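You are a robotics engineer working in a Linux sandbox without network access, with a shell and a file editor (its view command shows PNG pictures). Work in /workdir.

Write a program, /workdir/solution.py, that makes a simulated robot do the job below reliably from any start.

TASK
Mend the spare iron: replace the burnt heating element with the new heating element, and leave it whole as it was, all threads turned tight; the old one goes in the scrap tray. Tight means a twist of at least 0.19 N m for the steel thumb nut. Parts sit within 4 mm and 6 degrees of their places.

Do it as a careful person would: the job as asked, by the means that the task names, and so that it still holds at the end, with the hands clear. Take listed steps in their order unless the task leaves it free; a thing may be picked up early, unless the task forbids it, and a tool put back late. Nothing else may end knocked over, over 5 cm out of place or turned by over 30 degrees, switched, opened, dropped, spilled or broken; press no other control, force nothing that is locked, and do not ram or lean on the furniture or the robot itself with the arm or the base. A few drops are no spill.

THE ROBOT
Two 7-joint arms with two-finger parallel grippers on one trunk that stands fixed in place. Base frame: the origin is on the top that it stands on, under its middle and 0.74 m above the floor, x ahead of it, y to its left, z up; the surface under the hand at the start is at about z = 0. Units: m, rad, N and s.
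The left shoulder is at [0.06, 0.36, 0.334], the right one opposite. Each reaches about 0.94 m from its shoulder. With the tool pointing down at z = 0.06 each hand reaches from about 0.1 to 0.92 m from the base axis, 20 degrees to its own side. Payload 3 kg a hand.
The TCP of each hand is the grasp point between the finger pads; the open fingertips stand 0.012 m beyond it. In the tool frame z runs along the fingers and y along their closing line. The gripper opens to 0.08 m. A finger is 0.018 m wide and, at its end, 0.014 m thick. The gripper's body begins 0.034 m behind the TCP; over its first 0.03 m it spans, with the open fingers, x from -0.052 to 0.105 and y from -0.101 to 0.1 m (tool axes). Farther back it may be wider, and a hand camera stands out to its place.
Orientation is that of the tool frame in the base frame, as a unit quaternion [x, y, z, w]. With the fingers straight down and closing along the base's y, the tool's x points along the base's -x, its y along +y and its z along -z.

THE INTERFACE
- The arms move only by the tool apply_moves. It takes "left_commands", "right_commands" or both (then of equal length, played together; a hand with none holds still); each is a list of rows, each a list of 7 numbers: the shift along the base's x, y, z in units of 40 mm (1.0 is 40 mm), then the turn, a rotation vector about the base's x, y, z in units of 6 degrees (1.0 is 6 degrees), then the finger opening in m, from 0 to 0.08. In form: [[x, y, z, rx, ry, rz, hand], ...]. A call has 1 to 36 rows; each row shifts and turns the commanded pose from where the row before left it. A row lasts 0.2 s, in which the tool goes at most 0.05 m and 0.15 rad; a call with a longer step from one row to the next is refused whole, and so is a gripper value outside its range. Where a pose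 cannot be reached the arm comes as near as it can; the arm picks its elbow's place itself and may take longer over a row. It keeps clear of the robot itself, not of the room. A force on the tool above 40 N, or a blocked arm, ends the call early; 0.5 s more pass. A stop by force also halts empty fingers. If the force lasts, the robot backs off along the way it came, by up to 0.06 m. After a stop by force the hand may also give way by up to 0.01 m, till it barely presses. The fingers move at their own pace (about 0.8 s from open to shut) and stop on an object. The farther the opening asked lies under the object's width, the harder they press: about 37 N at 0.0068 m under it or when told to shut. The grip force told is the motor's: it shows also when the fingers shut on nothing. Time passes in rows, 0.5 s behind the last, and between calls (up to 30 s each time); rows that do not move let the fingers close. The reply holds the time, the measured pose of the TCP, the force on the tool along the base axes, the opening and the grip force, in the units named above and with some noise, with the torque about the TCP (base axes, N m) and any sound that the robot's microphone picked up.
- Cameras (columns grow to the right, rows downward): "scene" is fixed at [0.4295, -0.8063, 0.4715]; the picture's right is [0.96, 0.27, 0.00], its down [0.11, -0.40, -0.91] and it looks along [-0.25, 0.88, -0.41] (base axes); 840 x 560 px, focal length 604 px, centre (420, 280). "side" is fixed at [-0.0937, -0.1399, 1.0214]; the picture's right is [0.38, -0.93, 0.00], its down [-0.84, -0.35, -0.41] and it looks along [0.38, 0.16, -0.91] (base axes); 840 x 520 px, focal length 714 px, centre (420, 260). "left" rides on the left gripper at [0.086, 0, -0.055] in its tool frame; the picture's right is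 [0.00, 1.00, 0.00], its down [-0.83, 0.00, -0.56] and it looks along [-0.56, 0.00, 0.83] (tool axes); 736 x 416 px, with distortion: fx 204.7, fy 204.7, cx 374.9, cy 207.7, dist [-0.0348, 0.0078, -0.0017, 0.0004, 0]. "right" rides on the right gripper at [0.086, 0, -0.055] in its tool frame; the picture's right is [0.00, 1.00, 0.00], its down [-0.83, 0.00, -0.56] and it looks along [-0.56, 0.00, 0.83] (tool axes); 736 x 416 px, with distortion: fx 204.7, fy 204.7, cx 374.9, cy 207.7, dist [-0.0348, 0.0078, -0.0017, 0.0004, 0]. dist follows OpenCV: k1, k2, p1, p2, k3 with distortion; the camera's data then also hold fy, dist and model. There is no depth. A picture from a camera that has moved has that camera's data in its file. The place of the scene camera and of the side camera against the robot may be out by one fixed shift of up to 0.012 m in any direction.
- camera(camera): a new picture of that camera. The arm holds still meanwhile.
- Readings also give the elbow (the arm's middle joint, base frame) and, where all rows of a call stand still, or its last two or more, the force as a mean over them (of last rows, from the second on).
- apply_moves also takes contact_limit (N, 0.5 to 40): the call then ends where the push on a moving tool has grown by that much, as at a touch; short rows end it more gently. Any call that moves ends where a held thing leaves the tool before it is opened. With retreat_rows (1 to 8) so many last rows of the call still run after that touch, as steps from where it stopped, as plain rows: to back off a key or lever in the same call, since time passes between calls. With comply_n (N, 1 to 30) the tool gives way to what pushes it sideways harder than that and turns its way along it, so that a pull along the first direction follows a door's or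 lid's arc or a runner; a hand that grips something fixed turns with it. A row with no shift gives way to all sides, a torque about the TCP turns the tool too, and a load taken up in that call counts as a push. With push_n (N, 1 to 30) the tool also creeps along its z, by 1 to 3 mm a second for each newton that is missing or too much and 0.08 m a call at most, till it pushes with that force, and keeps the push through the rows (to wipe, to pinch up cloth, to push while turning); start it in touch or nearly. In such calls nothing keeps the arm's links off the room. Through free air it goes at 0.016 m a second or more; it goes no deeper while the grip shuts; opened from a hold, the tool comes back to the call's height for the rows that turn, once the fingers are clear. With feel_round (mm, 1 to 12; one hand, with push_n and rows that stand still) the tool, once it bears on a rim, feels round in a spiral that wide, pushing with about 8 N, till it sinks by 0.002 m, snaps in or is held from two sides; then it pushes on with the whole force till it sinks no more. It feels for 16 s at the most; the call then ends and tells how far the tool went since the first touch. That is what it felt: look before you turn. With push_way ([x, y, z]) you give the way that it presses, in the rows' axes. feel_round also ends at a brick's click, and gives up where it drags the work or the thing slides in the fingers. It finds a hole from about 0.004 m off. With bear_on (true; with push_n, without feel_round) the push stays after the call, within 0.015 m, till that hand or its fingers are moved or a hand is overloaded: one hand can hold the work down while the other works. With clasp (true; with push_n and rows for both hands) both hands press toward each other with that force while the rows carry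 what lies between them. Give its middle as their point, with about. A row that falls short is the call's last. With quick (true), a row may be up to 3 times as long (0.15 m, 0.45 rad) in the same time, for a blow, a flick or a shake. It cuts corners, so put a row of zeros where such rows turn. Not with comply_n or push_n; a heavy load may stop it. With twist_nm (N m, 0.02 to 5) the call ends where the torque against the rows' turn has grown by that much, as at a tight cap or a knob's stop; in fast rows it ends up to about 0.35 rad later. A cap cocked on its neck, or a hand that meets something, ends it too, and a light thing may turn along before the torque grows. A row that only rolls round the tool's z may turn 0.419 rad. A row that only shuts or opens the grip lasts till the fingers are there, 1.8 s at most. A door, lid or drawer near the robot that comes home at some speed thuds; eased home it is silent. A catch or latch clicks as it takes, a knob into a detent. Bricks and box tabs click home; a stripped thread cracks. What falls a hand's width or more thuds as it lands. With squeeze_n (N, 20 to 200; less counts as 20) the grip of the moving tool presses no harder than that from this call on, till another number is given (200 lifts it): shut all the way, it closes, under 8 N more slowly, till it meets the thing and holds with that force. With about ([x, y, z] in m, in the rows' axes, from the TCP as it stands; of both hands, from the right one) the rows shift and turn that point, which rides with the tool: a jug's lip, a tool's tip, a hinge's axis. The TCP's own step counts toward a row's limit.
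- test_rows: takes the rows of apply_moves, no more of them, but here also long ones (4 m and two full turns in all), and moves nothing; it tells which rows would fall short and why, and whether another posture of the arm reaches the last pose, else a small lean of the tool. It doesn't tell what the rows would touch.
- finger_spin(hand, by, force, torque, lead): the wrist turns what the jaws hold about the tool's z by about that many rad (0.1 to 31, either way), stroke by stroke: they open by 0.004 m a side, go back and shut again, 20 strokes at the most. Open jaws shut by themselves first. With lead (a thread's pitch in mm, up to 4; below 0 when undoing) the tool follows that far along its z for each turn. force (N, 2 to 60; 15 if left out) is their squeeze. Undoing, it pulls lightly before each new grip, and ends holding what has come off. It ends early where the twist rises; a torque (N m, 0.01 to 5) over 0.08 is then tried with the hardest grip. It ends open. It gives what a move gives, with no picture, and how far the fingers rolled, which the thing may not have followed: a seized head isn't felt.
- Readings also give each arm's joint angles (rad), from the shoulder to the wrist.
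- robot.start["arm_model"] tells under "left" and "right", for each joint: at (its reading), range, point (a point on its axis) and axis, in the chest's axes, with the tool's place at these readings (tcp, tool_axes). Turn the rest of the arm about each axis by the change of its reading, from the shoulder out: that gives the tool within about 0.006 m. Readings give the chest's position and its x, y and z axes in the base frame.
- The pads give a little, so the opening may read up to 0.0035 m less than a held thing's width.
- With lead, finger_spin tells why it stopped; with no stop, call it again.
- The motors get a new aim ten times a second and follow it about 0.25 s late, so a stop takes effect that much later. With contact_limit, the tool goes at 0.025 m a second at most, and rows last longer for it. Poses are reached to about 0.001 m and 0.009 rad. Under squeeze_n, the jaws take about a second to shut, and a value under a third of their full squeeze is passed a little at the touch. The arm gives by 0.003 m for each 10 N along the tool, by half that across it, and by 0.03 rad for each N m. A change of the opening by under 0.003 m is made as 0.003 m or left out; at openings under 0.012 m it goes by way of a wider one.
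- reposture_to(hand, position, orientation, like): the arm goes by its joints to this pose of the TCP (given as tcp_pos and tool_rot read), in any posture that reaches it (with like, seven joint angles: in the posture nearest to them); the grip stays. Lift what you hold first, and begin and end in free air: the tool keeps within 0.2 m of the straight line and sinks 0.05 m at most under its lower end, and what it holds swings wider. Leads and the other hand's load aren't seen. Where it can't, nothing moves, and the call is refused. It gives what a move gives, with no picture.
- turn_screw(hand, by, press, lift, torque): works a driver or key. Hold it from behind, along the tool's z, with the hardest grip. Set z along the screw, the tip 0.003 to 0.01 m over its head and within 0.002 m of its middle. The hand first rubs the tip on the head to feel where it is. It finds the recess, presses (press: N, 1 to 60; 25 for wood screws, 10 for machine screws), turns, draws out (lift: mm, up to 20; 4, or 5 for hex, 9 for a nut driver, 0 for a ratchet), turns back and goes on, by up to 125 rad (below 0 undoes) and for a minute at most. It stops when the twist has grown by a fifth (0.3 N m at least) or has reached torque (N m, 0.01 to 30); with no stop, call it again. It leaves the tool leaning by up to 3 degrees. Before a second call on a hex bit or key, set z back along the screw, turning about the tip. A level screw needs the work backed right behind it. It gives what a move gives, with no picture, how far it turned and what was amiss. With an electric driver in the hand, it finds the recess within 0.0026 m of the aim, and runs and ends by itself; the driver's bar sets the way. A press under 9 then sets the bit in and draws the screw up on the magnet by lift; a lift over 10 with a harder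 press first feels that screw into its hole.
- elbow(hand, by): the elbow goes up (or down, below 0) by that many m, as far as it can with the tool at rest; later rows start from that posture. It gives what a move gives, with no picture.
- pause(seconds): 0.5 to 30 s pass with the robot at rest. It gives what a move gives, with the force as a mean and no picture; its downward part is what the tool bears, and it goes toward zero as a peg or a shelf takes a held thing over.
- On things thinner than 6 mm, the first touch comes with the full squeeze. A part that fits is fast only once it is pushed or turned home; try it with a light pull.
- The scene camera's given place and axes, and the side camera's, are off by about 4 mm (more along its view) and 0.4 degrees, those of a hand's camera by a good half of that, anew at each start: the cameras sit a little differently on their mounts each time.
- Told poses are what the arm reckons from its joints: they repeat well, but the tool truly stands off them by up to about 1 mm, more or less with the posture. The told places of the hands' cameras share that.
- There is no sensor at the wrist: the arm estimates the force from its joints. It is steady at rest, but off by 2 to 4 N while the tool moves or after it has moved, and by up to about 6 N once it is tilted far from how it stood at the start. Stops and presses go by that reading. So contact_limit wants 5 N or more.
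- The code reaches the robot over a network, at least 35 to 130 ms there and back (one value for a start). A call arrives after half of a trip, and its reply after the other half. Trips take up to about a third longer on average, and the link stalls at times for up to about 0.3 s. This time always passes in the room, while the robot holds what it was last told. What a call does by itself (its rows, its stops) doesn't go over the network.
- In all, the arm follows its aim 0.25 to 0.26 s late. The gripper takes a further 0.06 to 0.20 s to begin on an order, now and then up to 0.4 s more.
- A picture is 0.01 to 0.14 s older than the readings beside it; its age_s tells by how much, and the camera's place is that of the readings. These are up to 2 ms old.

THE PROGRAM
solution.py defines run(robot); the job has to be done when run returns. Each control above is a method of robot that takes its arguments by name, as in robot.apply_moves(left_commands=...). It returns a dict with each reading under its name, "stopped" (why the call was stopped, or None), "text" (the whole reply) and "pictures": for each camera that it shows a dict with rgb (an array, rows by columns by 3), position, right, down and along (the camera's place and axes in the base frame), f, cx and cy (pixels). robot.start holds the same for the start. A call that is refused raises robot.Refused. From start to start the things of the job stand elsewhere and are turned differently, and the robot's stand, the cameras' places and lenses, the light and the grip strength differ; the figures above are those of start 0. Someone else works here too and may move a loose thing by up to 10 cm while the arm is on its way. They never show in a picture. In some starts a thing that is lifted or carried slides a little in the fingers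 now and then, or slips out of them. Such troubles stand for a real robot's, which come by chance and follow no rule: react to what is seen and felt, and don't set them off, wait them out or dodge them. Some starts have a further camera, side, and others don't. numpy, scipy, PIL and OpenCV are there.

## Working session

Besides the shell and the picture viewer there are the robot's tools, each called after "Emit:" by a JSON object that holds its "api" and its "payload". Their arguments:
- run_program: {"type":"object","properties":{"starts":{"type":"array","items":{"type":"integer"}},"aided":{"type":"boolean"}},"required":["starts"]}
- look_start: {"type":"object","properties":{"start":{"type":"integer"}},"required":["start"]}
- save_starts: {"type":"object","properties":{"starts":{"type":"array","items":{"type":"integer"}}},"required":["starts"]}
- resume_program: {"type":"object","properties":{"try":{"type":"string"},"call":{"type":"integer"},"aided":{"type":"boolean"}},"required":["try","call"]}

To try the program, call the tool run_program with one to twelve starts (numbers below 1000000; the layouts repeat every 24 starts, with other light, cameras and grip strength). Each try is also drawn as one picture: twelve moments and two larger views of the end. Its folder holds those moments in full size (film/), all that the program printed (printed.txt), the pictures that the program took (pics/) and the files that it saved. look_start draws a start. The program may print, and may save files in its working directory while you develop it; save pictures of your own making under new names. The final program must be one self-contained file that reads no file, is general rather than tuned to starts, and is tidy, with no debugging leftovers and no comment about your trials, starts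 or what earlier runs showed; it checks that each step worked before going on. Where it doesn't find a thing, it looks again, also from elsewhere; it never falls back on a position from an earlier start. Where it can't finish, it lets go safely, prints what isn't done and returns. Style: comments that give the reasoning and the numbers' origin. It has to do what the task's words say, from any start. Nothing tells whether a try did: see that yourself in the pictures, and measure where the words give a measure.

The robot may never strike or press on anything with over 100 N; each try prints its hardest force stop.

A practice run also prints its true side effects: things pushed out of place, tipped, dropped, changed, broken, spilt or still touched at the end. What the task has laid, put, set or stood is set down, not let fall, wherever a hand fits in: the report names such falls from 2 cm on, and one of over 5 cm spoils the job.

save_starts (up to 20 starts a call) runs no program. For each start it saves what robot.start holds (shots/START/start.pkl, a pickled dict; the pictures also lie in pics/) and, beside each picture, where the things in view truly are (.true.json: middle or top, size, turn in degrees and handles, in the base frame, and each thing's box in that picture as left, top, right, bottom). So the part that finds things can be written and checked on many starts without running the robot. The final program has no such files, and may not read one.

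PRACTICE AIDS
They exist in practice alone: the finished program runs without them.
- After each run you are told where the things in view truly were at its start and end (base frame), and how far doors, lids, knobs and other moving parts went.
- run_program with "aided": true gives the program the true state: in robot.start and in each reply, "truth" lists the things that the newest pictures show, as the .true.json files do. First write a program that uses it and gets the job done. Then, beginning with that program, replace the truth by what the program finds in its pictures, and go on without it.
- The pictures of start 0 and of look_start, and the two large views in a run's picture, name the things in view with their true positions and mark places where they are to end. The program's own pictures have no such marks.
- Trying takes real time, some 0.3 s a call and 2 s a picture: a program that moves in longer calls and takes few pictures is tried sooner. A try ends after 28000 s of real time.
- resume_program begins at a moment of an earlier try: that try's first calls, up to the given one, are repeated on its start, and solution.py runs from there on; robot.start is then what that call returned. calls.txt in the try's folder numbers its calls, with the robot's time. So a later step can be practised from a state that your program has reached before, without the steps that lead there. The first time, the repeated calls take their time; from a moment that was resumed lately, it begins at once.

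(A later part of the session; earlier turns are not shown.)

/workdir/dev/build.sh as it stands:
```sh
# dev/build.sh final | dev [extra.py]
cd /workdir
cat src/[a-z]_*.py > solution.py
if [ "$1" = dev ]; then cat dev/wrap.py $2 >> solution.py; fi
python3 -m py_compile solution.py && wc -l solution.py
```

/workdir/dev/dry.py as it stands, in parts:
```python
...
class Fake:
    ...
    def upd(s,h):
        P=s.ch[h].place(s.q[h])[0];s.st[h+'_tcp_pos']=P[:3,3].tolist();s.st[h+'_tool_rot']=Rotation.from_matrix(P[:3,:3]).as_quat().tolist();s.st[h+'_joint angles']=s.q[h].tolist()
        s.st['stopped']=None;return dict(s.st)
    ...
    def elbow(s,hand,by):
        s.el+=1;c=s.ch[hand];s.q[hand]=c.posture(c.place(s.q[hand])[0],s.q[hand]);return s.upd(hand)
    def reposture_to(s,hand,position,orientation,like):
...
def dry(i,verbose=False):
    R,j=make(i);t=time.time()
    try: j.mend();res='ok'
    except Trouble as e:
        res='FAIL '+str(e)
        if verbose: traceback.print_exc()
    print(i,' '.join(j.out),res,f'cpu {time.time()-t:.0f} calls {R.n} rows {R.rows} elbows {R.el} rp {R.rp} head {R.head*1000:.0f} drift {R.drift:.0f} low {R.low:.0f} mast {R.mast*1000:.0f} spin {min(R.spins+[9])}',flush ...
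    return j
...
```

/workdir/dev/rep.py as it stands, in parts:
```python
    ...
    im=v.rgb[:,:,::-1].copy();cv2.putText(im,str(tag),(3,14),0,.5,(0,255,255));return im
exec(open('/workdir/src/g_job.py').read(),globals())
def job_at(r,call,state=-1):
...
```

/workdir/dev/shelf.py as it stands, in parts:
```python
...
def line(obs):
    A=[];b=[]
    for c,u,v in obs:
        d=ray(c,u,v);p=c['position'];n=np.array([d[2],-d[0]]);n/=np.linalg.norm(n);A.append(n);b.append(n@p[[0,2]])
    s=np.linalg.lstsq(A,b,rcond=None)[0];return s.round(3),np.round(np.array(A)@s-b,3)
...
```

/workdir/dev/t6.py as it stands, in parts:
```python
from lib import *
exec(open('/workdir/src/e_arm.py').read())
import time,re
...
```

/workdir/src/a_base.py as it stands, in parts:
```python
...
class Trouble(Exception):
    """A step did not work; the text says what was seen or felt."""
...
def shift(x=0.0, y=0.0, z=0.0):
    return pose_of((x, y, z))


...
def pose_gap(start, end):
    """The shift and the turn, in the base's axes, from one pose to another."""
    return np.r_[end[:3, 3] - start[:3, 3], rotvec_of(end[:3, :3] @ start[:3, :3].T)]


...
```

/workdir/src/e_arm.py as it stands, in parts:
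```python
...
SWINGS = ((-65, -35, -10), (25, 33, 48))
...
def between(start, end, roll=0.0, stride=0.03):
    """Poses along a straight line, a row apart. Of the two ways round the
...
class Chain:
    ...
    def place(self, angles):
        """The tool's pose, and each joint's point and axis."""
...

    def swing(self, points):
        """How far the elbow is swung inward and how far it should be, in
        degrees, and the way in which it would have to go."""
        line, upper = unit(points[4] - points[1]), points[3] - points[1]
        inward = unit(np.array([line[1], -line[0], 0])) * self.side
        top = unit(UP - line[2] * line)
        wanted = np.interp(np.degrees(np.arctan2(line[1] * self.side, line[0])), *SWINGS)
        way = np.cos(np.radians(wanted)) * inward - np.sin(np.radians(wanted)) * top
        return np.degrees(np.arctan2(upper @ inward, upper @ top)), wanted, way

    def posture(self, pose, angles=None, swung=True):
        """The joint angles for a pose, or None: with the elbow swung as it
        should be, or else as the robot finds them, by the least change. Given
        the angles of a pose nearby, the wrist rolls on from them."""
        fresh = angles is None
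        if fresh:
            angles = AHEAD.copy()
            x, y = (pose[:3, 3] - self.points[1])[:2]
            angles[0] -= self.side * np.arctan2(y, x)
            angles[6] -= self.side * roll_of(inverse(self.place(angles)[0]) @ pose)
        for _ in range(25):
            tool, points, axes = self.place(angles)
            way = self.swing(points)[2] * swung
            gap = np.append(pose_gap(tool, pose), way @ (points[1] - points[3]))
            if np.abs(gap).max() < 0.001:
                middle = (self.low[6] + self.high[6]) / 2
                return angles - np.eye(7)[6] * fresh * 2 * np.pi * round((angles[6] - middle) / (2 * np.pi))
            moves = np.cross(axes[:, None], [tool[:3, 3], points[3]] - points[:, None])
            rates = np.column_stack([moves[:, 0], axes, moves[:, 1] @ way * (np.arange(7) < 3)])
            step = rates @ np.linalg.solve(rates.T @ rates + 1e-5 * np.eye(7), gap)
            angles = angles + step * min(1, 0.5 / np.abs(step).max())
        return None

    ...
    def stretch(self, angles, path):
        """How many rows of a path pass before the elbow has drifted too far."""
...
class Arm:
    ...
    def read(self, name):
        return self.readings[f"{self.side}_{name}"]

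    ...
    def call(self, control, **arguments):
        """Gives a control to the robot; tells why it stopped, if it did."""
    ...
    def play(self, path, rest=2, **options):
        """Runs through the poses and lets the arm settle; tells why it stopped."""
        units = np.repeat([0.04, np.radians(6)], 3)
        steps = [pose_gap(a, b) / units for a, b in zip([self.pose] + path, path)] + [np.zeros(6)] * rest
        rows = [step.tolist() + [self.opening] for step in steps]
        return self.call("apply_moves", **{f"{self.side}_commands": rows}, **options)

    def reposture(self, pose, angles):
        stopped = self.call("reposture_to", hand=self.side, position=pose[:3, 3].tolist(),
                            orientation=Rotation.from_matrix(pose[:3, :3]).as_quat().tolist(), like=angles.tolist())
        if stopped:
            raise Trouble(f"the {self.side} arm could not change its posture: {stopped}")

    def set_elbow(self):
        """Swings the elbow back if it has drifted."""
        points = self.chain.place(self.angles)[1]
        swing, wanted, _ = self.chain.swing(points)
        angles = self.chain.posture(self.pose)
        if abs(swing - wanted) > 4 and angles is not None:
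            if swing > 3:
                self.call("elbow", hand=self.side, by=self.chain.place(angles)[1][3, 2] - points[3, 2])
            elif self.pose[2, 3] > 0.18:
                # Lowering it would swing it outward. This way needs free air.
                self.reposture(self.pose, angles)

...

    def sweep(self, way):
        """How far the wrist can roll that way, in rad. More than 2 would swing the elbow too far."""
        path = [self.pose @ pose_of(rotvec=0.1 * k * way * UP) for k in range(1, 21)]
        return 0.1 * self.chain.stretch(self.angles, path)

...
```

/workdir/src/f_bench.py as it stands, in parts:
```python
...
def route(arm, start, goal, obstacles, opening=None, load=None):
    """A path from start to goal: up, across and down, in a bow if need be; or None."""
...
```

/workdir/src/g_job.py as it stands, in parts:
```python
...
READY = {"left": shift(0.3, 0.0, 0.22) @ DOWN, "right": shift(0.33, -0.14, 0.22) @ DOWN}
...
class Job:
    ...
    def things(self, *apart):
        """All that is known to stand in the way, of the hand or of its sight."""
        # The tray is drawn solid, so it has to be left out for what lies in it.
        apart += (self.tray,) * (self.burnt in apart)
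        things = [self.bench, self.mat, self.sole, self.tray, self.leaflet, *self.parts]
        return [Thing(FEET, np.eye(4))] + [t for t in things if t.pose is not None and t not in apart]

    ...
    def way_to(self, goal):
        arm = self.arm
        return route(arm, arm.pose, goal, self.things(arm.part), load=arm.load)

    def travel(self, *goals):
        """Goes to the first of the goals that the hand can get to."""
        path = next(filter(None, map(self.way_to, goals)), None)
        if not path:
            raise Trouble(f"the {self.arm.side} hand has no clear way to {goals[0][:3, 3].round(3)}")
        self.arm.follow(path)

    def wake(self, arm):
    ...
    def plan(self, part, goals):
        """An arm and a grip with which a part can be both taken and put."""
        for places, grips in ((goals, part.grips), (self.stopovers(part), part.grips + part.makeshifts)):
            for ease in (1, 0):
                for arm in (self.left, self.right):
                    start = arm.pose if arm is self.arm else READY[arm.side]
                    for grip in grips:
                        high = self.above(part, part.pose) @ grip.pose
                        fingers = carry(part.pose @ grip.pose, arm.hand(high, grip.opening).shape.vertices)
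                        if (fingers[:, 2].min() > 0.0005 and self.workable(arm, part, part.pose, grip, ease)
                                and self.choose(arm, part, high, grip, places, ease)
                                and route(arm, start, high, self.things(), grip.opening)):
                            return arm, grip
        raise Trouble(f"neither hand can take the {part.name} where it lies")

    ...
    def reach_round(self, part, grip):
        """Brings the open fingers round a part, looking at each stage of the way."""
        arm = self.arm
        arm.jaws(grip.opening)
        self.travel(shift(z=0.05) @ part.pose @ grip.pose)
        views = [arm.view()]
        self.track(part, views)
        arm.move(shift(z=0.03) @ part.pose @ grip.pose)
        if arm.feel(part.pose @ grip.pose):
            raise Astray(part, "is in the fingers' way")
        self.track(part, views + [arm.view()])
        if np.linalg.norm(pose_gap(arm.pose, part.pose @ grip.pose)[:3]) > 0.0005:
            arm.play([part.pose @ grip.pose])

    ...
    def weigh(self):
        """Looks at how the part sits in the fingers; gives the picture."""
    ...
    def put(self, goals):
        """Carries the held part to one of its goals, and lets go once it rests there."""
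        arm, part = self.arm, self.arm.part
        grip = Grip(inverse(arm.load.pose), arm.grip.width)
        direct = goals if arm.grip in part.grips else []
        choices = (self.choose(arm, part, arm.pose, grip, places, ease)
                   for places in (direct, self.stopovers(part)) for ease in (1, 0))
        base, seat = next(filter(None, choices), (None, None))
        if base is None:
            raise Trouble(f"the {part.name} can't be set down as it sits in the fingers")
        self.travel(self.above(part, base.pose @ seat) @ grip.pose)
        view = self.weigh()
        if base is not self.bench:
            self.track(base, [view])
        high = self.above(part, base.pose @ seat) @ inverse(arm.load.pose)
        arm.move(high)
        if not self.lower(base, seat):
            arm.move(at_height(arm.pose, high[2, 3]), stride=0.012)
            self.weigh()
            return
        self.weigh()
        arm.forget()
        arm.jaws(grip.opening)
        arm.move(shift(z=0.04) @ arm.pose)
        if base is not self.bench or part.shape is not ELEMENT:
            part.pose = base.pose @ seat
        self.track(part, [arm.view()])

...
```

```bash
cd /workdir; python3 - <<'E'
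import re
p='src/e_arm.py';s=open(p).read()
def rep(a,b):
    global s
    assert s.count(a)==1,(s.count(a),a)
    s=s.replace(a,b)
rep("def swing(self, points):","def swing(self, points, extra=0.0):")
rep("wanted = np.interp(np.degrees(np.arctan2(line[1] * self.side, line[0])), *SWINGS)","wanted = np.interp(np.degrees(np.arctan2(line[1] * self.side, line[0])), *SWINGS) + extra")
rep('''    def posture(self, pose, angles=None, swung=True):
        """The joint angles for a pose, or None: with the elbow swung as it
        should be, or else as the robot finds them, by the least change. Given
        the angles of a pose nearby, the wrist rolls on from them."""''','''    def posture(self, pose, angles=None, swung=True, extra=0.0):
        """The joint angles for a pose, or None: with the elbow swung as it should
        be (or extra degrees more), or else as the robot finds them, by the least
        change. Given the angles of a pose nearby, the wrist rolls on from them."""''')
rep("way = self.swing(points)[2] * swung","way = self.swing(points, extra)[2] * swung")
a=s.index("    def set_elbow(self):");b=s.index("    def sweep(self, way):")
s=s[:a]+'''    def set_elbow(self, path=()):
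        """Swings the elbow so that it stays in bounds for as much of a path as can be."""
        pose, points = self.pose, self.chain.place(self.angles)[1]
        postures = (self.chain.posture(pose, self.angles, extra=extra) for extra in (0, -6, 6, -12, 12))
        angles = max((a for a in postures if a is not None), default=self.angles,
                     key=lambda a: self.chain.stretch(a, [pose, *path]))
        goal = self.chain.place(angles)[1]
        swing, wanted = (self.chain.swing(p)[0] for p in (points, goal))
        if abs(swing - wanted) > 3:
            if swing > 3:
                self.call("elbow", hand=self.side, by=goal[3, 2] - points[3, 2])
            elif pose[2, 3] > 0.18:
                # Lowering it would swing it outward. This way needs free air.
                self.reposture(pose, angles)

    def prepare(self, goal):
        """Sets the elbow for a straight move beforehand. The tool's true place
        changes a little with the posture, so that comes before the last look."""
        path = between(self.pose, goal, stride=0.015)
        if self.chain.stretch(self.angles, path) < len(path):
            self.set_elbow(path)

    def follow(self, path, **touch):
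        """Goes along a path, halting wherever the elbow has to be set. With a
        contact_limit it may end at a touch, and tells whether it did."""
        while path:
            count = self.chain.stretch(self.angles, path[:24])
            if count < min(len(path), 5):
                self.set_elbow(path[:24])
                count = max(self.chain.stretch(self.angles, path[:24]), 2)
            piece, path = path[:count], path[count:]
            stopped = self.play(piece, rest=0 if path else 2, **touch)
            if stopped and touch:
                return True
            if stopped or np.abs(pose_gap(self.pose, piece[-1]) / np.repeat([0.008, 0.06], 3)).max() > 1:
                raise Trouble(f"the {self.side} hand did not get to {piece[-1][:3, 3].round(3)} {stopped}")
        return False

    def move(self, goal, stride=0.03):
        self.follow(between(self.pose, goal, stride=stride))

    def feel(self, goal, stride=0.005, limit=6):
        """A slow straight move that ends at a touch; tells whether it did.
        The force estimate is off by up to 4 N in motion, hence 6 N."""
        return self.follow(between(self.pose, goal, stride=stride), contact_limit=limit)

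'''+s[b:]
open(p,'w').write(s)

p='src/g_job.py';s=open(p).read()
rep('''        """Goes to the first of the goals that the hand can get to."""
        path = next(filter(None, map(self.way_to, goals)), None)
        if not path:
            raise Trouble(f"the {self.arm.side} hand has no clear way to {goals[0][:3, 3].round(3)}")
        self.arm.follow(path)
''','''        """Goes to the first of the goals that the hand can get to, if need be
        by way of the place where it takes up its work."""
        path = next(filter(None, map(self.way_to, goals)), None)
        if not path:
            self.arm.follow(self.way_to(READY[self.arm.side]))
            path = next(filter(None, map(self.way_to, goals)), None)
        if not path:
            raise Trouble(f"the {self.arm.side} hand has no clear way to {goals[0][:3, 3].round(3)}")
        self.arm.follow(path)
''')
rep('''                    start = arm.pose if arm is self.arm else READY[arm.side]
''','')
rep("and route(arm, start, high, self.things(), grip.opening)):","and route(arm, READY[arm.side], high, self.things(), grip.opening)):")
rep('''        self.travel(shift(z=0.05) @ part.pose @ grip.pose)
        views''','''        self.travel(shift(z=0.05) @ part.pose @ grip.pose)
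        arm.prepare(part.pose @ grip.pose)
        views''')
rep('''        view = self.weigh()
        if base is not self.bench:''','''        arm.prepare(base.pose @ seat @ grip.pose)
        view = self.weigh()
        if base is not self.bench:''')
open(p,'w').write(s)

p='dev/dry.py';s=open(p).read()
rep("s.el+=1;c=s.ch[hand];s.q[hand]=c.posture(c.place(s.q[hand])[0],s.q[hand]);return s.upd(hand)",
"""s.el+=1;c=s.ch[hand];P,p,_=c.place(s.q[hand]);w=c.swing(p)[1]
        qs=[q for q in (c.posture(P,s.q[hand],extra=e) for e in np.arange(-18,19,1.5) if w+e>0) if q is not None]
        s.q[hand]=min(qs,key=lambda q:abs(c.place(q)[1][3,2]-p[3,2]-by));return s.upd(hand)""")
open(p,'w').write(s)
E
cd dev; export OMP_NUM_THREADS=1; (V=1 python3 dry.py $(seq 0 2 23) > d1.txt &  V=1 python3 dry.py $(seq 1 2 23) > d2.txt; wait); cat d1.txt d2.txt | cut -c1-200
```

```text
0 r:l0 f:l0 h:l0 c:l0 b:l0 n:l8 n:l0 c:l0 h:l0 f:l1 r:l0 ok cpu 19 calls 210 rows 1709 elbows 35 rp 2 head 85 drift 35 low 12 mast 98 spin 2.0
2 r:l0 f:l0 h:l0 c:l0 b:l0 n:l11 n:l0 c:l0 h:l0 f:l0 r:l0 ok cpu 21 calls 200 rows 1725 elbows 24 rp 2 head 85 drift 35 low 12 mast 98 spin 2.0
4 r:l0 f:l0 h:l0 c:l0 b:l0 n:l0 c:l0 h:l0 f:l0 r:l0 ok cpu 22 calls 197 rows 1667 elbows 33 rp 2 head 86 drift 36 low 12 mast 98 spin 2.0
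6 r:l0 f:l0 h:l0 c:l0 b:l0 n:r0 c:l0 h:l0 f:l0 r:l0 ok cpu 24 calls 201 rows 1735 elbows 33 rp 6 head 85 drift 36 low 12 mast 99 spin 2.0
8 r:l0 f:l0 h:l0 c:l0 b:l0 n:r0 c:l0 h:l0 f:l0 r:l0 ok cpu 21 calls 208 rows 1742 elbows 39 rp 6 head 88 drift 35 low 12 mast 98 spin 2.0
10 r:l0 f:l0 h:l0 c:l0 b:l0 n:l0 c:l0 h:l0 f:l0 r:l0 ok cpu 19 calls 195 rows 1660 elbows 33 rp 2 head 86 drift 34 low 12 mast 99 spin 2.0
12 r:l0 f:l0 h:l0 c:l0 b:l0 n:l2 c:l0 h:l0 f:l0 r:l0 ok cpu 19 calls 196 rows 1627 elbows 29 rp 2 head 85 drift 33 low 11 mast 98 spin 2.0
14 r:l0 f:l0 h:l0 c:l0 b:l0 n:l2 c:l0 h:l0 f:l0 r:l0 ok cpu 22 calls 196 rows 1621 elbows 29 rp 2 head 87 drift 30 low 12 mast 99 spin 2.0
16 r:l0 f:l0 h:l0 c:l0 b:l0 n:l0 c:l0 h:l0 f:l0 r:l0 ok cpu 23 calls 193 rows 1659 elbows 32 rp 2 head 85 drift 34 low 12 mast 99 spin 2.0
18 r:l0 f:l0 h:l0 c:l0 b:l0 n:r0 c:l0 h:l0 f:l0 r:l0 ok cpu 23 calls 200 rows 1760 elbows 33 rp 6 head 85 drift 35 low 12 mast 101 spin 2.0
20 r:l0 f:l0 h:l0 c:l0 b:l0 n:l1 n:l0 c:l0 h:l0 f:l0 r:l0 ok cpu 22 calls 214 rows 1789 elbows 38 rp 2 head 85 drift 36 low 12 mast 98 spin 2.0
22 r:l0 f:l0 h:l0 c:l0 b:l0 n:r1 n:l0 c:l0 h:l0 f:l0 r:l0 ok cpu 25 calls 219 rows 1859 elbows 35 rp 6 head 85 drift 36 low 12 mast 98 spin 2.0
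1 r:l0 f:l0 h:l0 c:l0 b:l0 n:l0 c:l0 h:l0 f:l0 r:l0 ok cpu 20 calls 188 rows 1578 elbows 25 rp 2 head 85 drift 35 low 12 mast 98 spin 2.0
3 r:l0 f:l0 h:l0 c:l0 b:l0 n:l0 c:l0 h:l0 f:l1 r:l0 ok cpu 20 calls 196 rows 1695 elbows 35 rp 2 head 86 drift 32 low 12 mast 99 spin 2.0
5 r:l0 f:l0 h:l0 c:l0 b:l0 n:l0 c:l0 h:l0 f:l0 r:l1 ok cpu 25 calls 195 rows 1690 elbows 35 rp 2 head 85 drift 34 low 12 mast 98 spin 2.0
7 r:l0 f:l0 h:l0 c:l0 b:l0 n:l16 n:l0 c:l0 h:l0 f:l0 r:l0 ok cpu 23 calls 204 rows 1705 elbows 35 rp 2 head 86 drift 30 low 12 mast 98 spin 2.0
9 r:l0 f:l0 h:l0 c:l0 b:l0 n:l12 n:l0 c:l0 h:l0 f:l0 r:l0 ok cpu 21 calls 207 rows 1729 elbows 34 rp 2 head 86 drift 31 low 12 mast 99 spin 2.0
11 r:l0 f:l0 h:l0 c:l0 b:l0 n:r0 c:l0 h:l0 f:l0 r:l0 ok cpu 19 calls 203 rows 1694 elbows 37 rp 6 head 86 drift 34 low 12 mast 98 spin 2.0
13 r:l0 f:l0 h:l0 c:l0 b:l0 n:l0 c:l0 h:l0 f:l0 r:l0 ok cpu 21 calls 196 rows 1605 elbows 34 rp 2 head 86 drift 36 low 12 mast 98 spin 2.0
15 r:l0 f:l0 h:l0 c:l0 b:l0 n:r0 c:l0 h:l0 f:l0 r:l0 ok cpu 27 calls 202 rows 1729 elbows 26 rp 6 head 85 drift 36 low 12 mast 99 spin 2.0
17 r:l0 f:l0 h:l0 c:l0 b:l0 n:l11 n:l0 c:l0 h:l0 f:l0 r:l0 ok cpu 22 calls 214 rows 1766 elbows 40 rp 2 head 85 drift 36 low 12 mast 98 spin 2.0
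19 r:l0 f:l0 h:l0 c:l0 b:l0 n:r0 c:l0 h:l0 f:l0 r:l0 ok cpu 21 calls 204 rows 1723 elbows 30 rp 6 head 88 drift 36 low 12 mast 98 spin 2.0
21 r:l0 f:l0 h:l0 c:l0 b:l0 n:l0 c:l0 h:l0 f:l0 r:l0 ok cpu 20 calls 196 rows 1650 elbows 32 rp 2 head 89 drift 36 low 12 mast 98 spin 1.9
23 r:l0 f:l0 h:l0 c:l0 b:l0 n:r0 c:l0 h:l0 f:l0 r:l0 ok cpu 21 calls 203 rows 1696 elbows 30 rp 6 head 85 drift 35 low 12 mast 98 spin 2.0
```

```bash
cd /workdir; sh dev/build.sh dev
```

```text
1471 solution.py
```

Emit:
{"api": "run_program", "payload": {"starts": [1,9,7,6,0,14], "aided": true}}

```text
start 1: the program ran to its end; ended at 1755 s after 516 calls; force stops 1, the hardest at 40 N; side effects: none; picture: runs/024_start1/film.png
truly, at the start (base frame, m): heating element middle [0.334, -0.34, 0.019], turned -74.0 degrees; iron cover middle [0.235, -0.097, 0.044], turned -90.0 degrees; iron handle middle [0.235, -0.091, 0.089], turned -90.0 degrees; steel thumb nut middle [0.235, -0.042, 0.134], turned -90.0 degrees; steel thumb nut middle [0.235, -0.14, 0.134], turned -90.0 degrees; scrap top [0.246, 0.166, 0.004], turned -86.0 degrees; spare iron leaflet middle [0.527, -0.103, 0.133], turned -90.0 degrees; spare part board middle [0.302, -0.354, 0.004], turned -87.0 degrees; olive t-shirt middle [0.373, -0.596, 0.049], its own corners (two of the hem, then the upper outer ends) [[0.39, -0.675, 0.006], [0.361, -0.58, 0.005], [0.481, -0.667, 0.017], [0.317, -0.66, 0.005]], the middle of its top edge [0.41, -0.513, 0.011], 11% lying open; tee tub middle [0.39, -0.595, 0.04], turned -90.0 degrees; scrap tray middle [0.246, 0.166, 0.015], turned -86.0 degrees; spare iron sole middle [0.235, -0.1, 0.074], turned -90.0 degrees; repair mat middle [0.235, -0.1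, 0.008], turned -90.0 degrees; pressing cloth middle [0.168, -0.613, 0.023], its own corners [[0.121, -0.691, 0.026], [0.22, -0.686, 0.01], [0.213, -0.539, 0.03], [0.079, -0.554, 0.029]], 31% lying open
truly, at the end (base frame, m): heating element middle [0.235, -0.089, 0.029], turned -90.0 degrees; iron cover middle [0.233, -0.098, 0.044], turned -91.0 degrees; iron handle middle [0.235, -0.092, 0.089], turned -90.0 degrees; steel thumb nut middle [0.235, -0.042, 0.134], turned 175.0 degrees; steel thumb nut middle [0.234, -0.14, 0.134], turned 18.0 degrees; burnt heating element middle [0.257, 0.165, 0.015], turned -87.0 degrees; scrap top [0.246, 0.166, 0.004], turned -86.0 degrees; olive t-shirt middle [0.373, -0.596, 0.049], its own corners (two of the hem, then the upper outer ends) [[0.39, -0.675, 0.006], [0.361, -0.58, 0.005], [0.481, -0.667, 0.017], [0.317, -0.66, 0.005]], the middle of its top edge [0.41, -0.513, 0.011], 11% lying open; spare iron sole middle [0.234, -0.1, 0.074], turned -90.0 degrees; pressing cloth middle [0.168, -0.613, 0.023], its own corners [[0.121, -0.691, 0.026], [0.22, -0.686, 0.01], [0.213, -0.539, 0.03], [0.079, -0.554, 0.029]], 31% lying open; repair mat middle [0.235, -0.1, 0.008], turned -90.0 degrees; tee tub middle [0.39, -0.595, 0.04], turned -90.0 degrees; cloth dish middle [0.17, -0.62, 0.013], turned -90.0 degrees; scrap tray middle [0.246, 0.166, 0.015], turned -86.0 degrees; spare iron leaflet middle [0.527, -0.103, 0.133], turned -90.0 degrees; spare part board middle [0.302, -0.354, 0.004], turned -87.0 degrees
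[516 p128 1755s] END last fit [(np.float64(0.8), 233)] cpu 39 real 2867

start 9: the program ran to its end; ended at 990 s after 256 calls; force stops 1, the hardest at 40 N; side effects: si element is still touched; picture: runs/024_start9/film.png
truly, at the start (base frame, m): heating element middle [0.309, -0.298, 0.019], turned -176.0 degrees; iron cover middle [0.235, -0.097, 0.044], turned -90.0 degrees; iron handle middle [0.235, -0.091, 0.089], turned -90.0 degrees; steel thumb nut middle [0.235, -0.042, 0.134], turned -90.0 degrees; steel thumb nut middle [0.235, -0.14, 0.134], turned -90.0 degrees; scrap top [0.279, 0.185, 0.004], turned -89.0 degrees; spare iron leaflet middle [0.512, -0.187, 0.133], turned -91.0 degrees; spare part board middle [0.315, -0.36, 0.004], turned -90.0 degrees; olive t-shirt middle [0.373, -0.596, 0.049], its own corners (two of the hem, then the upper outer ends) [[0.39, -0.675, 0.006], [0.361, -0.58, 0.005], [0.481, -0.667, 0.017], [0.317, -0.66, 0.005]], the middle of its top edge [0.41, -0.513, 0.011], 11% lying open; tee tub middle [0.39, -0.595, 0.04], turned -90.0 degrees; scrap tray middle [0.279, 0.185, 0.015], turned -89.0 degrees; spare iron sole middle [0.235, -0.1, 0.074], turned -90.0 degrees; repair mat middle [0.235, -0.1, 0.008], turned -90.0 degrees
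truly, at the end (base frame, m): heating element middle [0.288, -0.333, 0.074], turned -145.0 degrees; iron cover middle [0.429, 0.153, 0.026], turned -105.0 degrees; iron handle middle [0.46, 0.32, 0.037], turned -30.0 degrees; steel thumb nut middle [0.55, 0.245, 0.009], turned 73.0 degrees; steel thumb nut middle [0.55, 0.155, 0.009], turned 34.0 degrees; burnt heating element middle [0.278, 0.184, 0.015], turned -89.0 degrees; scrap top [0.279, 0.185, 0.004], turned -89.0 degrees; spare part board middle [0.315, -0.36, 0.004], turned -90.0 degrees; spare iron leaflet middle [0.515, -0.19, 0.133], turned -91.0 degrees; olive t-shirt middle [0.373, -0.596, 0.049], its own corners (two of the hem, then the upper outer ends) [[0.39, -0.675, 0.006], [0.361, -0.58, 0.005], [0.481, -0.667, 0.017], [0.317, -0.66, 0.005]], the middle of its top edge [0.41, -0.513, 0.011], 11% lying open; repair mat middle [0.235, -0.1, 0.008], turned -90.0 degrees; spare iron sole middle [0.234, -0.099, 0.075], turned -90.0 degrees; pressing cloth middle [0.168, -0.613, 0.023], its own corners [[0.121, -0.691, 0.026], [0.22, -0.686, 0.01], [0.213, -0.539, 0.03], [0.079, -0.554, 0.029]], 31% lying open; tee tub middle [0.39, -0.595, 0.04], turned -90.0 degrees; cloth dish middle [0.17, -0.62, 0.013], turned -90.0 degrees
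[256 p63 990s] !! bring: Trouble the left hand did not get to [ 0.333 -0.286  0.085] 
Not done: the left hand did not get to [ 0.333 -0.286  0.085] 
[256 p63 990s] END last fit [(np.float64(0.74), 652)] cpu 29 real 1481

start 7: the program ran to its end; ended at 1267 s after 232 calls; force stops 1, the hardest at 40 N; side effects: si nut1 is still touched; picture: runs/024_start7/film.png
truly, at the start (base frame, m): heating element middle [0.226, -0.447, 0.019], turned -175.0 degrees; iron cover middle [0.235, -0.147, 0.044], turned -90.0 degrees; iron handle middle [0.235, -0.141, 0.089], turned -90.0 degrees; steel thumb nut middle [0.235, -0.092, 0.134], turned -90.0 degrees; steel thumb nut middle [0.235, -0.19, 0.134], turned -90.0 degrees; scrap top [0.347, 0.156, 0.004], turned -91.0 degrees; spare part board middle [0.253, -0.412, 0.004], turned -83.0 degrees; olive t-shirt middle [0.373, -0.646, 0.049], its own corners (two of the hem, then the upper outer ends) [[0.39, -0.725, 0.006], [0.361, -0.63, 0.005], [0.481, -0.717, 0.017], [0.317, -0.71, 0.005]], the middle of its top edge [0.41, -0.563, 0.011], 11% lying open; spare iron leaflet middle [0.505, -0.214, 0.133], turned -87.0 degrees; tee tub middle [0.39, -0.645, 0.04], turned -90.0 degrees; pressing cloth middle [0.168, -0.663, 0.023], its own corners [[0.121, -0.741, 0.026], [0.22, -0.736, 0.01], [0.213, -0.589, 0.03], [0.079, -0.604, 0.029]], 31% lying open; scrap tray middle [0.347, 0.156, 0.015], turned -91.0 degrees; spare iron sole middle [0.235, -0.15, 0.074], turned -90.0 degrees; cloth dish middle [0.17, -0.67, 0.013], turned -90.0 degrees; repair mat middle [0.235, -0.15, 0.008], turned -90.0 degrees
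truly, at the end (base frame, m): heating element middle [0.226, -0.447, 0.019], turned -175.0 degrees; iron cover middle [0.236, -0.147, 0.044], turned -89.0 degrees; iron handle middle [0.236, -0.142, 0.089], turned -89.0 degrees; steel thumb nut middle [0.398, 0.334, 0.009], turned -84.0 degrees; steel thumb nut middle [0.236, -0.19, 0.14], turned -121.0 degrees; scrap top [0.347, 0.156, 0.004], turned -91.0 degrees; spare iron sole middle [0.236, -0.15, 0.074], turned -89.0 degrees; repair mat middle [0.235, -0.15, 0.008], turned -90.0 degrees; olive t-shirt middle [0.373, -0.646, 0.049], its own corners (two of the hem, then the upper outer ends) [[0.39, -0.725, 0.006], [0.361, -0.63, 0.005], [0.481, -0.717, 0.017], [0.317, -0.71, 0.005]], the middle of its top edge [0.41, -0.563, 0.011], 11% lying open; pressing cloth middle [0.168, -0.663, 0.023], its own corners [[0.121, -0.741, 0.026], [0.22, -0.736, 0.01], [0.213, -0.589, 0.03], [0.079, -0.604, 0.029]], 31% lying open; tee tub middle [0.39, -0.645, 0.04], turned -90.0 degrees; cloth dish middle [0.17, -0.67, 0.013], turned -90.0 degrees; spare part board middle [0.253, -0.412, 0.004], turned -83.0 degrees; spare iron leaflet middle [0.505, -0.214, 0.133], turned -87.0 degrees; scrap tray middle [0.347, 0.156, 0.015], turned -91.0 degrees
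[232 p48 1267s] !! unscrew: Trouble the front nut does not come off
Not done: the front nut does not come off
[232 p48 1267s] END last fit [(np.float64(0.8), 603)] cpu 27 real 1915

start 6: the program ran to its end; ended at 1960 s after 611 calls; force stops 0; side effects: none; picture: runs/024_start6/film.png
truly, at the start (base frame, m): heating element middle [0.331, -0.306, 0.016], turned -177.0 degrees; iron cover middle [0.335, -0.047, 0.044], turned -90.0 degrees; iron handle middle [0.335, -0.041, 0.089], turned -90.0 degrees; steel thumb nut middle [0.335, 0.008, 0.134], turned -90.0 degrees; steel thumb nut middle [0.335, -0.09, 0.134], turned -90.0 degrees; scrap top [0.381, 0.261, 0.004], turned -96.0 degrees; spare iron leaflet middle [0.605, -0.067, 0.133], turned -90.0 degrees; spare part board middle [0.425, -0.305, 0.004], turned -94.0 degrees; scrap tray middle [0.381, 0.261, 0.015], turned -96.0 degrees; spare iron sole middle [0.335, -0.05, 0.074], turned -90.0 degrees; repair mat middle [0.335, -0.05, 0.008], turned -90.0 degrees; olive t-shirt middle [0.473, -0.546, 0.049], its own corners (two of the hem, then the upper outer ends) [[0.49, -0.625, 0.006], [0.461, -0.53, 0.005], [0.581, -0.617, 0.017], [0.417, -0.61, 0.005]], the middle of its top edge [0.51, -0.463, 0.011], 11% lying open
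truly, at the end (base frame, m): heating element middle [0.334, -0.037, 0.029], turned -90.0 degrees; iron cover middle [0.334, -0.046, 0.044], turned -90.0 degrees; iron handle middle [0.334, -0.039, 0.089], turned -89.0 degrees; steel thumb nut middle [0.334, 0.009, 0.134], turned -23.0 degrees; steel thumb nut middle [0.335, -0.089, 0.134], turned 25.0 degrees; burnt heating element middle [0.381, 0.261, 0.015], turned -96.0 degrees; scrap top [0.381, 0.261, 0.004], turned -96.0 degrees; spare iron sole middle [0.334, -0.049, 0.074], turned -90.0 degrees; repair mat middle [0.335, -0.05, 0.008], turned -90.0 degrees; pressing cloth middle [0.268, -0.563, 0.023], its own corners [[0.221, -0.641, 0.026], [0.32, -0.636, 0.01], [0.313, -0.488, 0.03], [0.179, -0.504, 0.029]], 31% lying open; cloth dish middle [0.27, -0.57, 0.013], turned -90.0 degrees; olive t-shirt middle [0.473, -0.546, 0.049], its own corners (two of the hem, then the upper outer ends) [[0.49, -0.625, 0.006], [0.461, -0.53, 0.005], [0.581, -0.617, 0.017], [0.417, -0.61, 0.005]], the middle of its top edge [0.51, -0.463, 0.011], 11% lying open; tee tub middle [0.49, -0.545, 0.04], turned -90.0 degrees; spare iron leaflet middle [0.605, -0.067, 0.133], turned -90.0 degrees; scrap tray middle [0.381, 0.261, 0.015], turned -96.0 degrees; spare part board middle [0.425, -0.305, 0.004], turned -94.0 degrees
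[611 p145 1960s] END last fit [(np.float64(0.84), 211)] cpu 45 real 3094

start 0: the program ran to its end; ended at 1612 s after 613 calls; force stops 1, the hardest at 40 N; side effects: si nut0 is still touched; picture: runs/024_start0/film.png
truly, at the start (base frame, m): heating element middle [0.257, -0.294, 0.019], turned 140.0 degrees; iron cover middle [0.235, -0.047, 0.044], turned -90.0 degrees; iron handle middle [0.235, -0.041, 0.089], turned -90.0 degrees; steel thumb nut middle [0.235, 0.008, 0.134], turned -90.0 degrees; steel thumb nut middle [0.235, -0.09, 0.134], turned -90.0 degrees; scrap top [0.274, 0.247, 0.004], turned -108.0 degrees; spare iron leaflet middle [0.516, -0.062, 0.133], turned -89.0 degrees; spare part board middle [0.291, -0.321, 0.004], turned -92.0 degrees; scrap tray middle [0.274, 0.247, 0.015], turned -108.0 degrees; spare iron sole middle [0.235, -0.05, 0.074], turned -90.0 degrees; repair mat middle [0.235, -0.05, 0.008], turned -90.0 degrees
truly, at the end (base frame, m): heating element middle [0.235, -0.04, 0.029], turned -90.0 degrees; iron cover middle [0.235, -0.049, 0.044], turned -89.0 degrees; iron handle middle [0.237, -0.043, 0.089], turned -89.0 degrees; steel thumb nut middle [0.24, 0.01, 0.166], turned -26.0 degrees; steel thumb nut middle [0.236, -0.092, 0.134], turned -100.0 degrees; burnt heating element middle [0.274, 0.246, 0.015], turned -108.0 degrees; scrap top [0.274, 0.247, 0.004], turned -108.0 degrees; spare iron sole middle [0.236, -0.052, 0.074], turned -89.0 degrees; repair mat middle [0.235, -0.05, 0.008], turned -90.0 degrees; olive t-shirt middle [0.373, -0.546, 0.049], its own corners (two of the hem, then the upper outer ends) [[0.39, -0.625, 0.006], [0.361, -0.53, 0.005], [0.481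, -0.617, 0.017], [0.317, -0.61, 0.005]], the middle of its top edge [0.41, -0.463, 0.011], 11% lying open; pressing cloth middle [0.168, -0.563, 0.023], its own corners [[0.121, -0.641, 0.026], [0.22, -0.636, 0.01], [0.213, -0.489, 0.03], [0.079, -0.504, 0.029]], 31% lying open; cloth dish middle [0.17, -0.57, 0.013], turned -90.0 degrees; tee tub middle [0.39, -0.545, 0.04], turned -90.0 degrees; spare iron leaflet middle [0.516, -0.062, 0.133], turned -89.0 degrees; scrap tray middle [0.274, 0.247, 0.015], turned -108.0 degrees; spare part board middle [0.291, -0.321, 0.004], turned -92.0 degrees
truly, parts that move: door lever turns from 0 (shut) to 40 (open) degrees: -0 at the start, -0 to -0 on the way, -0 at the end
[330 p73 1021s] !! track: Astray the cover is not where it was
[613 p117 1612s] !! lower: Trouble the left hand did not get to [0.235 0.006 0.162] 
Not done: the left hand did not get to [0.235 0.006 0.162] 
[613 p117 1612s] END last fit [(np.float64(0.85), 240)] cpu 42 real 2473

start 14: the program ran to its end; ended at 1100 s after 392 calls; force stops 0; side effects: si cover is still touched; picture: runs/024_start14/film.png
truly, at the start (base frame, m): heating element middle [0.348, -0.326, 0.023], turned -26.0 degrees; iron cover middle [0.285, -0.097, 0.044], turned -90.0 degrees; iron handle middle [0.285, -0.091, 0.089], turned -90.0 degrees; steel thumb nut middle [0.285, -0.042, 0.134], turned -90.0 degrees; steel thumb nut middle [0.285, -0.14, 0.134], turned -90.0 degrees; scrap top [0.332, 0.21, 0.004], turned -80.0 degrees; spare iron leaflet middle [0.562, -0.114, 0.133], turned -89.0 degrees; scrap tray middle [0.332, 0.21, 0.015], turned -80.0 degrees; spare part board middle [0.376, -0.365, 0.004], turned -91.0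 degrees; spare iron sole middle [0.285, -0.1, 0.074], turned -90.0 degrees; repair mat middle [0.285, -0.1, 0.008], turned -90.0 degrees
truly, at the end (base frame, m): heating element middle [0.283, -0.086, 0.029], turned -90.0 degrees; iron cover middle [0.281, -0.095, 0.181], turned -87.0 degrees; iron handle middle [0.467, 0.381, 0.037], turned 0.0 degrees; steel thumb nut middle [0.361, 0.066, 0.009], turned 162.0 degrees; steel thumb nut middle [0.616, 0.231, 0.009], turned 179.0 degrees; burnt heating element middle [0.332, 0.208, 0.015], turned -80.0 degrees; scrap top [0.332, 0.21, 0.004], turned -80.0 degrees; spare iron sole middle [0.283, -0.098, 0.075], turned -90.0 degrees; repair mat middle [0.285, -0.1, 0.008], turned -90.0 degrees; pressing cloth middle [0.217, -0.613, 0.023], its own corners [[0.17, -0.691, 0.026], [0.27, -0.686, 0.01], [0.263, -0.539, 0.03], [0.129, -0.554, 0.029]], 31% lying open; cloth dish middle [0.22, -0.62, 0.013], turned -90.0 degrees; olive t-shirt middle [0.422, -0.596, 0.049], its own corners (two of the hem, then the upper outer ends) [[0.44, -0.675, 0.006], [0.411, -0.58, 0.005], [0.531, -0.667, 0.017], [0.366, -0.66, 0.005]], the middle of its top edge [0.46, -0.513, 0.011], 11% lying open; tee tub middle [0.44, -0.595, 0.04], turned -90.0 degrees; spare iron leaflet middle [0.58, -0.125, 0.133], turned -92.0 degrees; spare part board middle [0.376, -0.365, 0.004], turned -91.0 degrees; scrap tray middle [0.332, 0.21, 0.015], turned -80.0 degrees
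truly, parts that move: door lever turns from 0 (shut) to 40 (open) degrees: -0 at the start, -0 to -0 on the way, -0 at the end
[392 p96 1100s] !! bring: Trouble the cover can't be set down as it sits in the fingers
Not done: the cover can't be set down as it sits in the fingers
[392 p96 1100s] END last fit [(np.float64(0.28), 970)] cpu 38 real 1610
```

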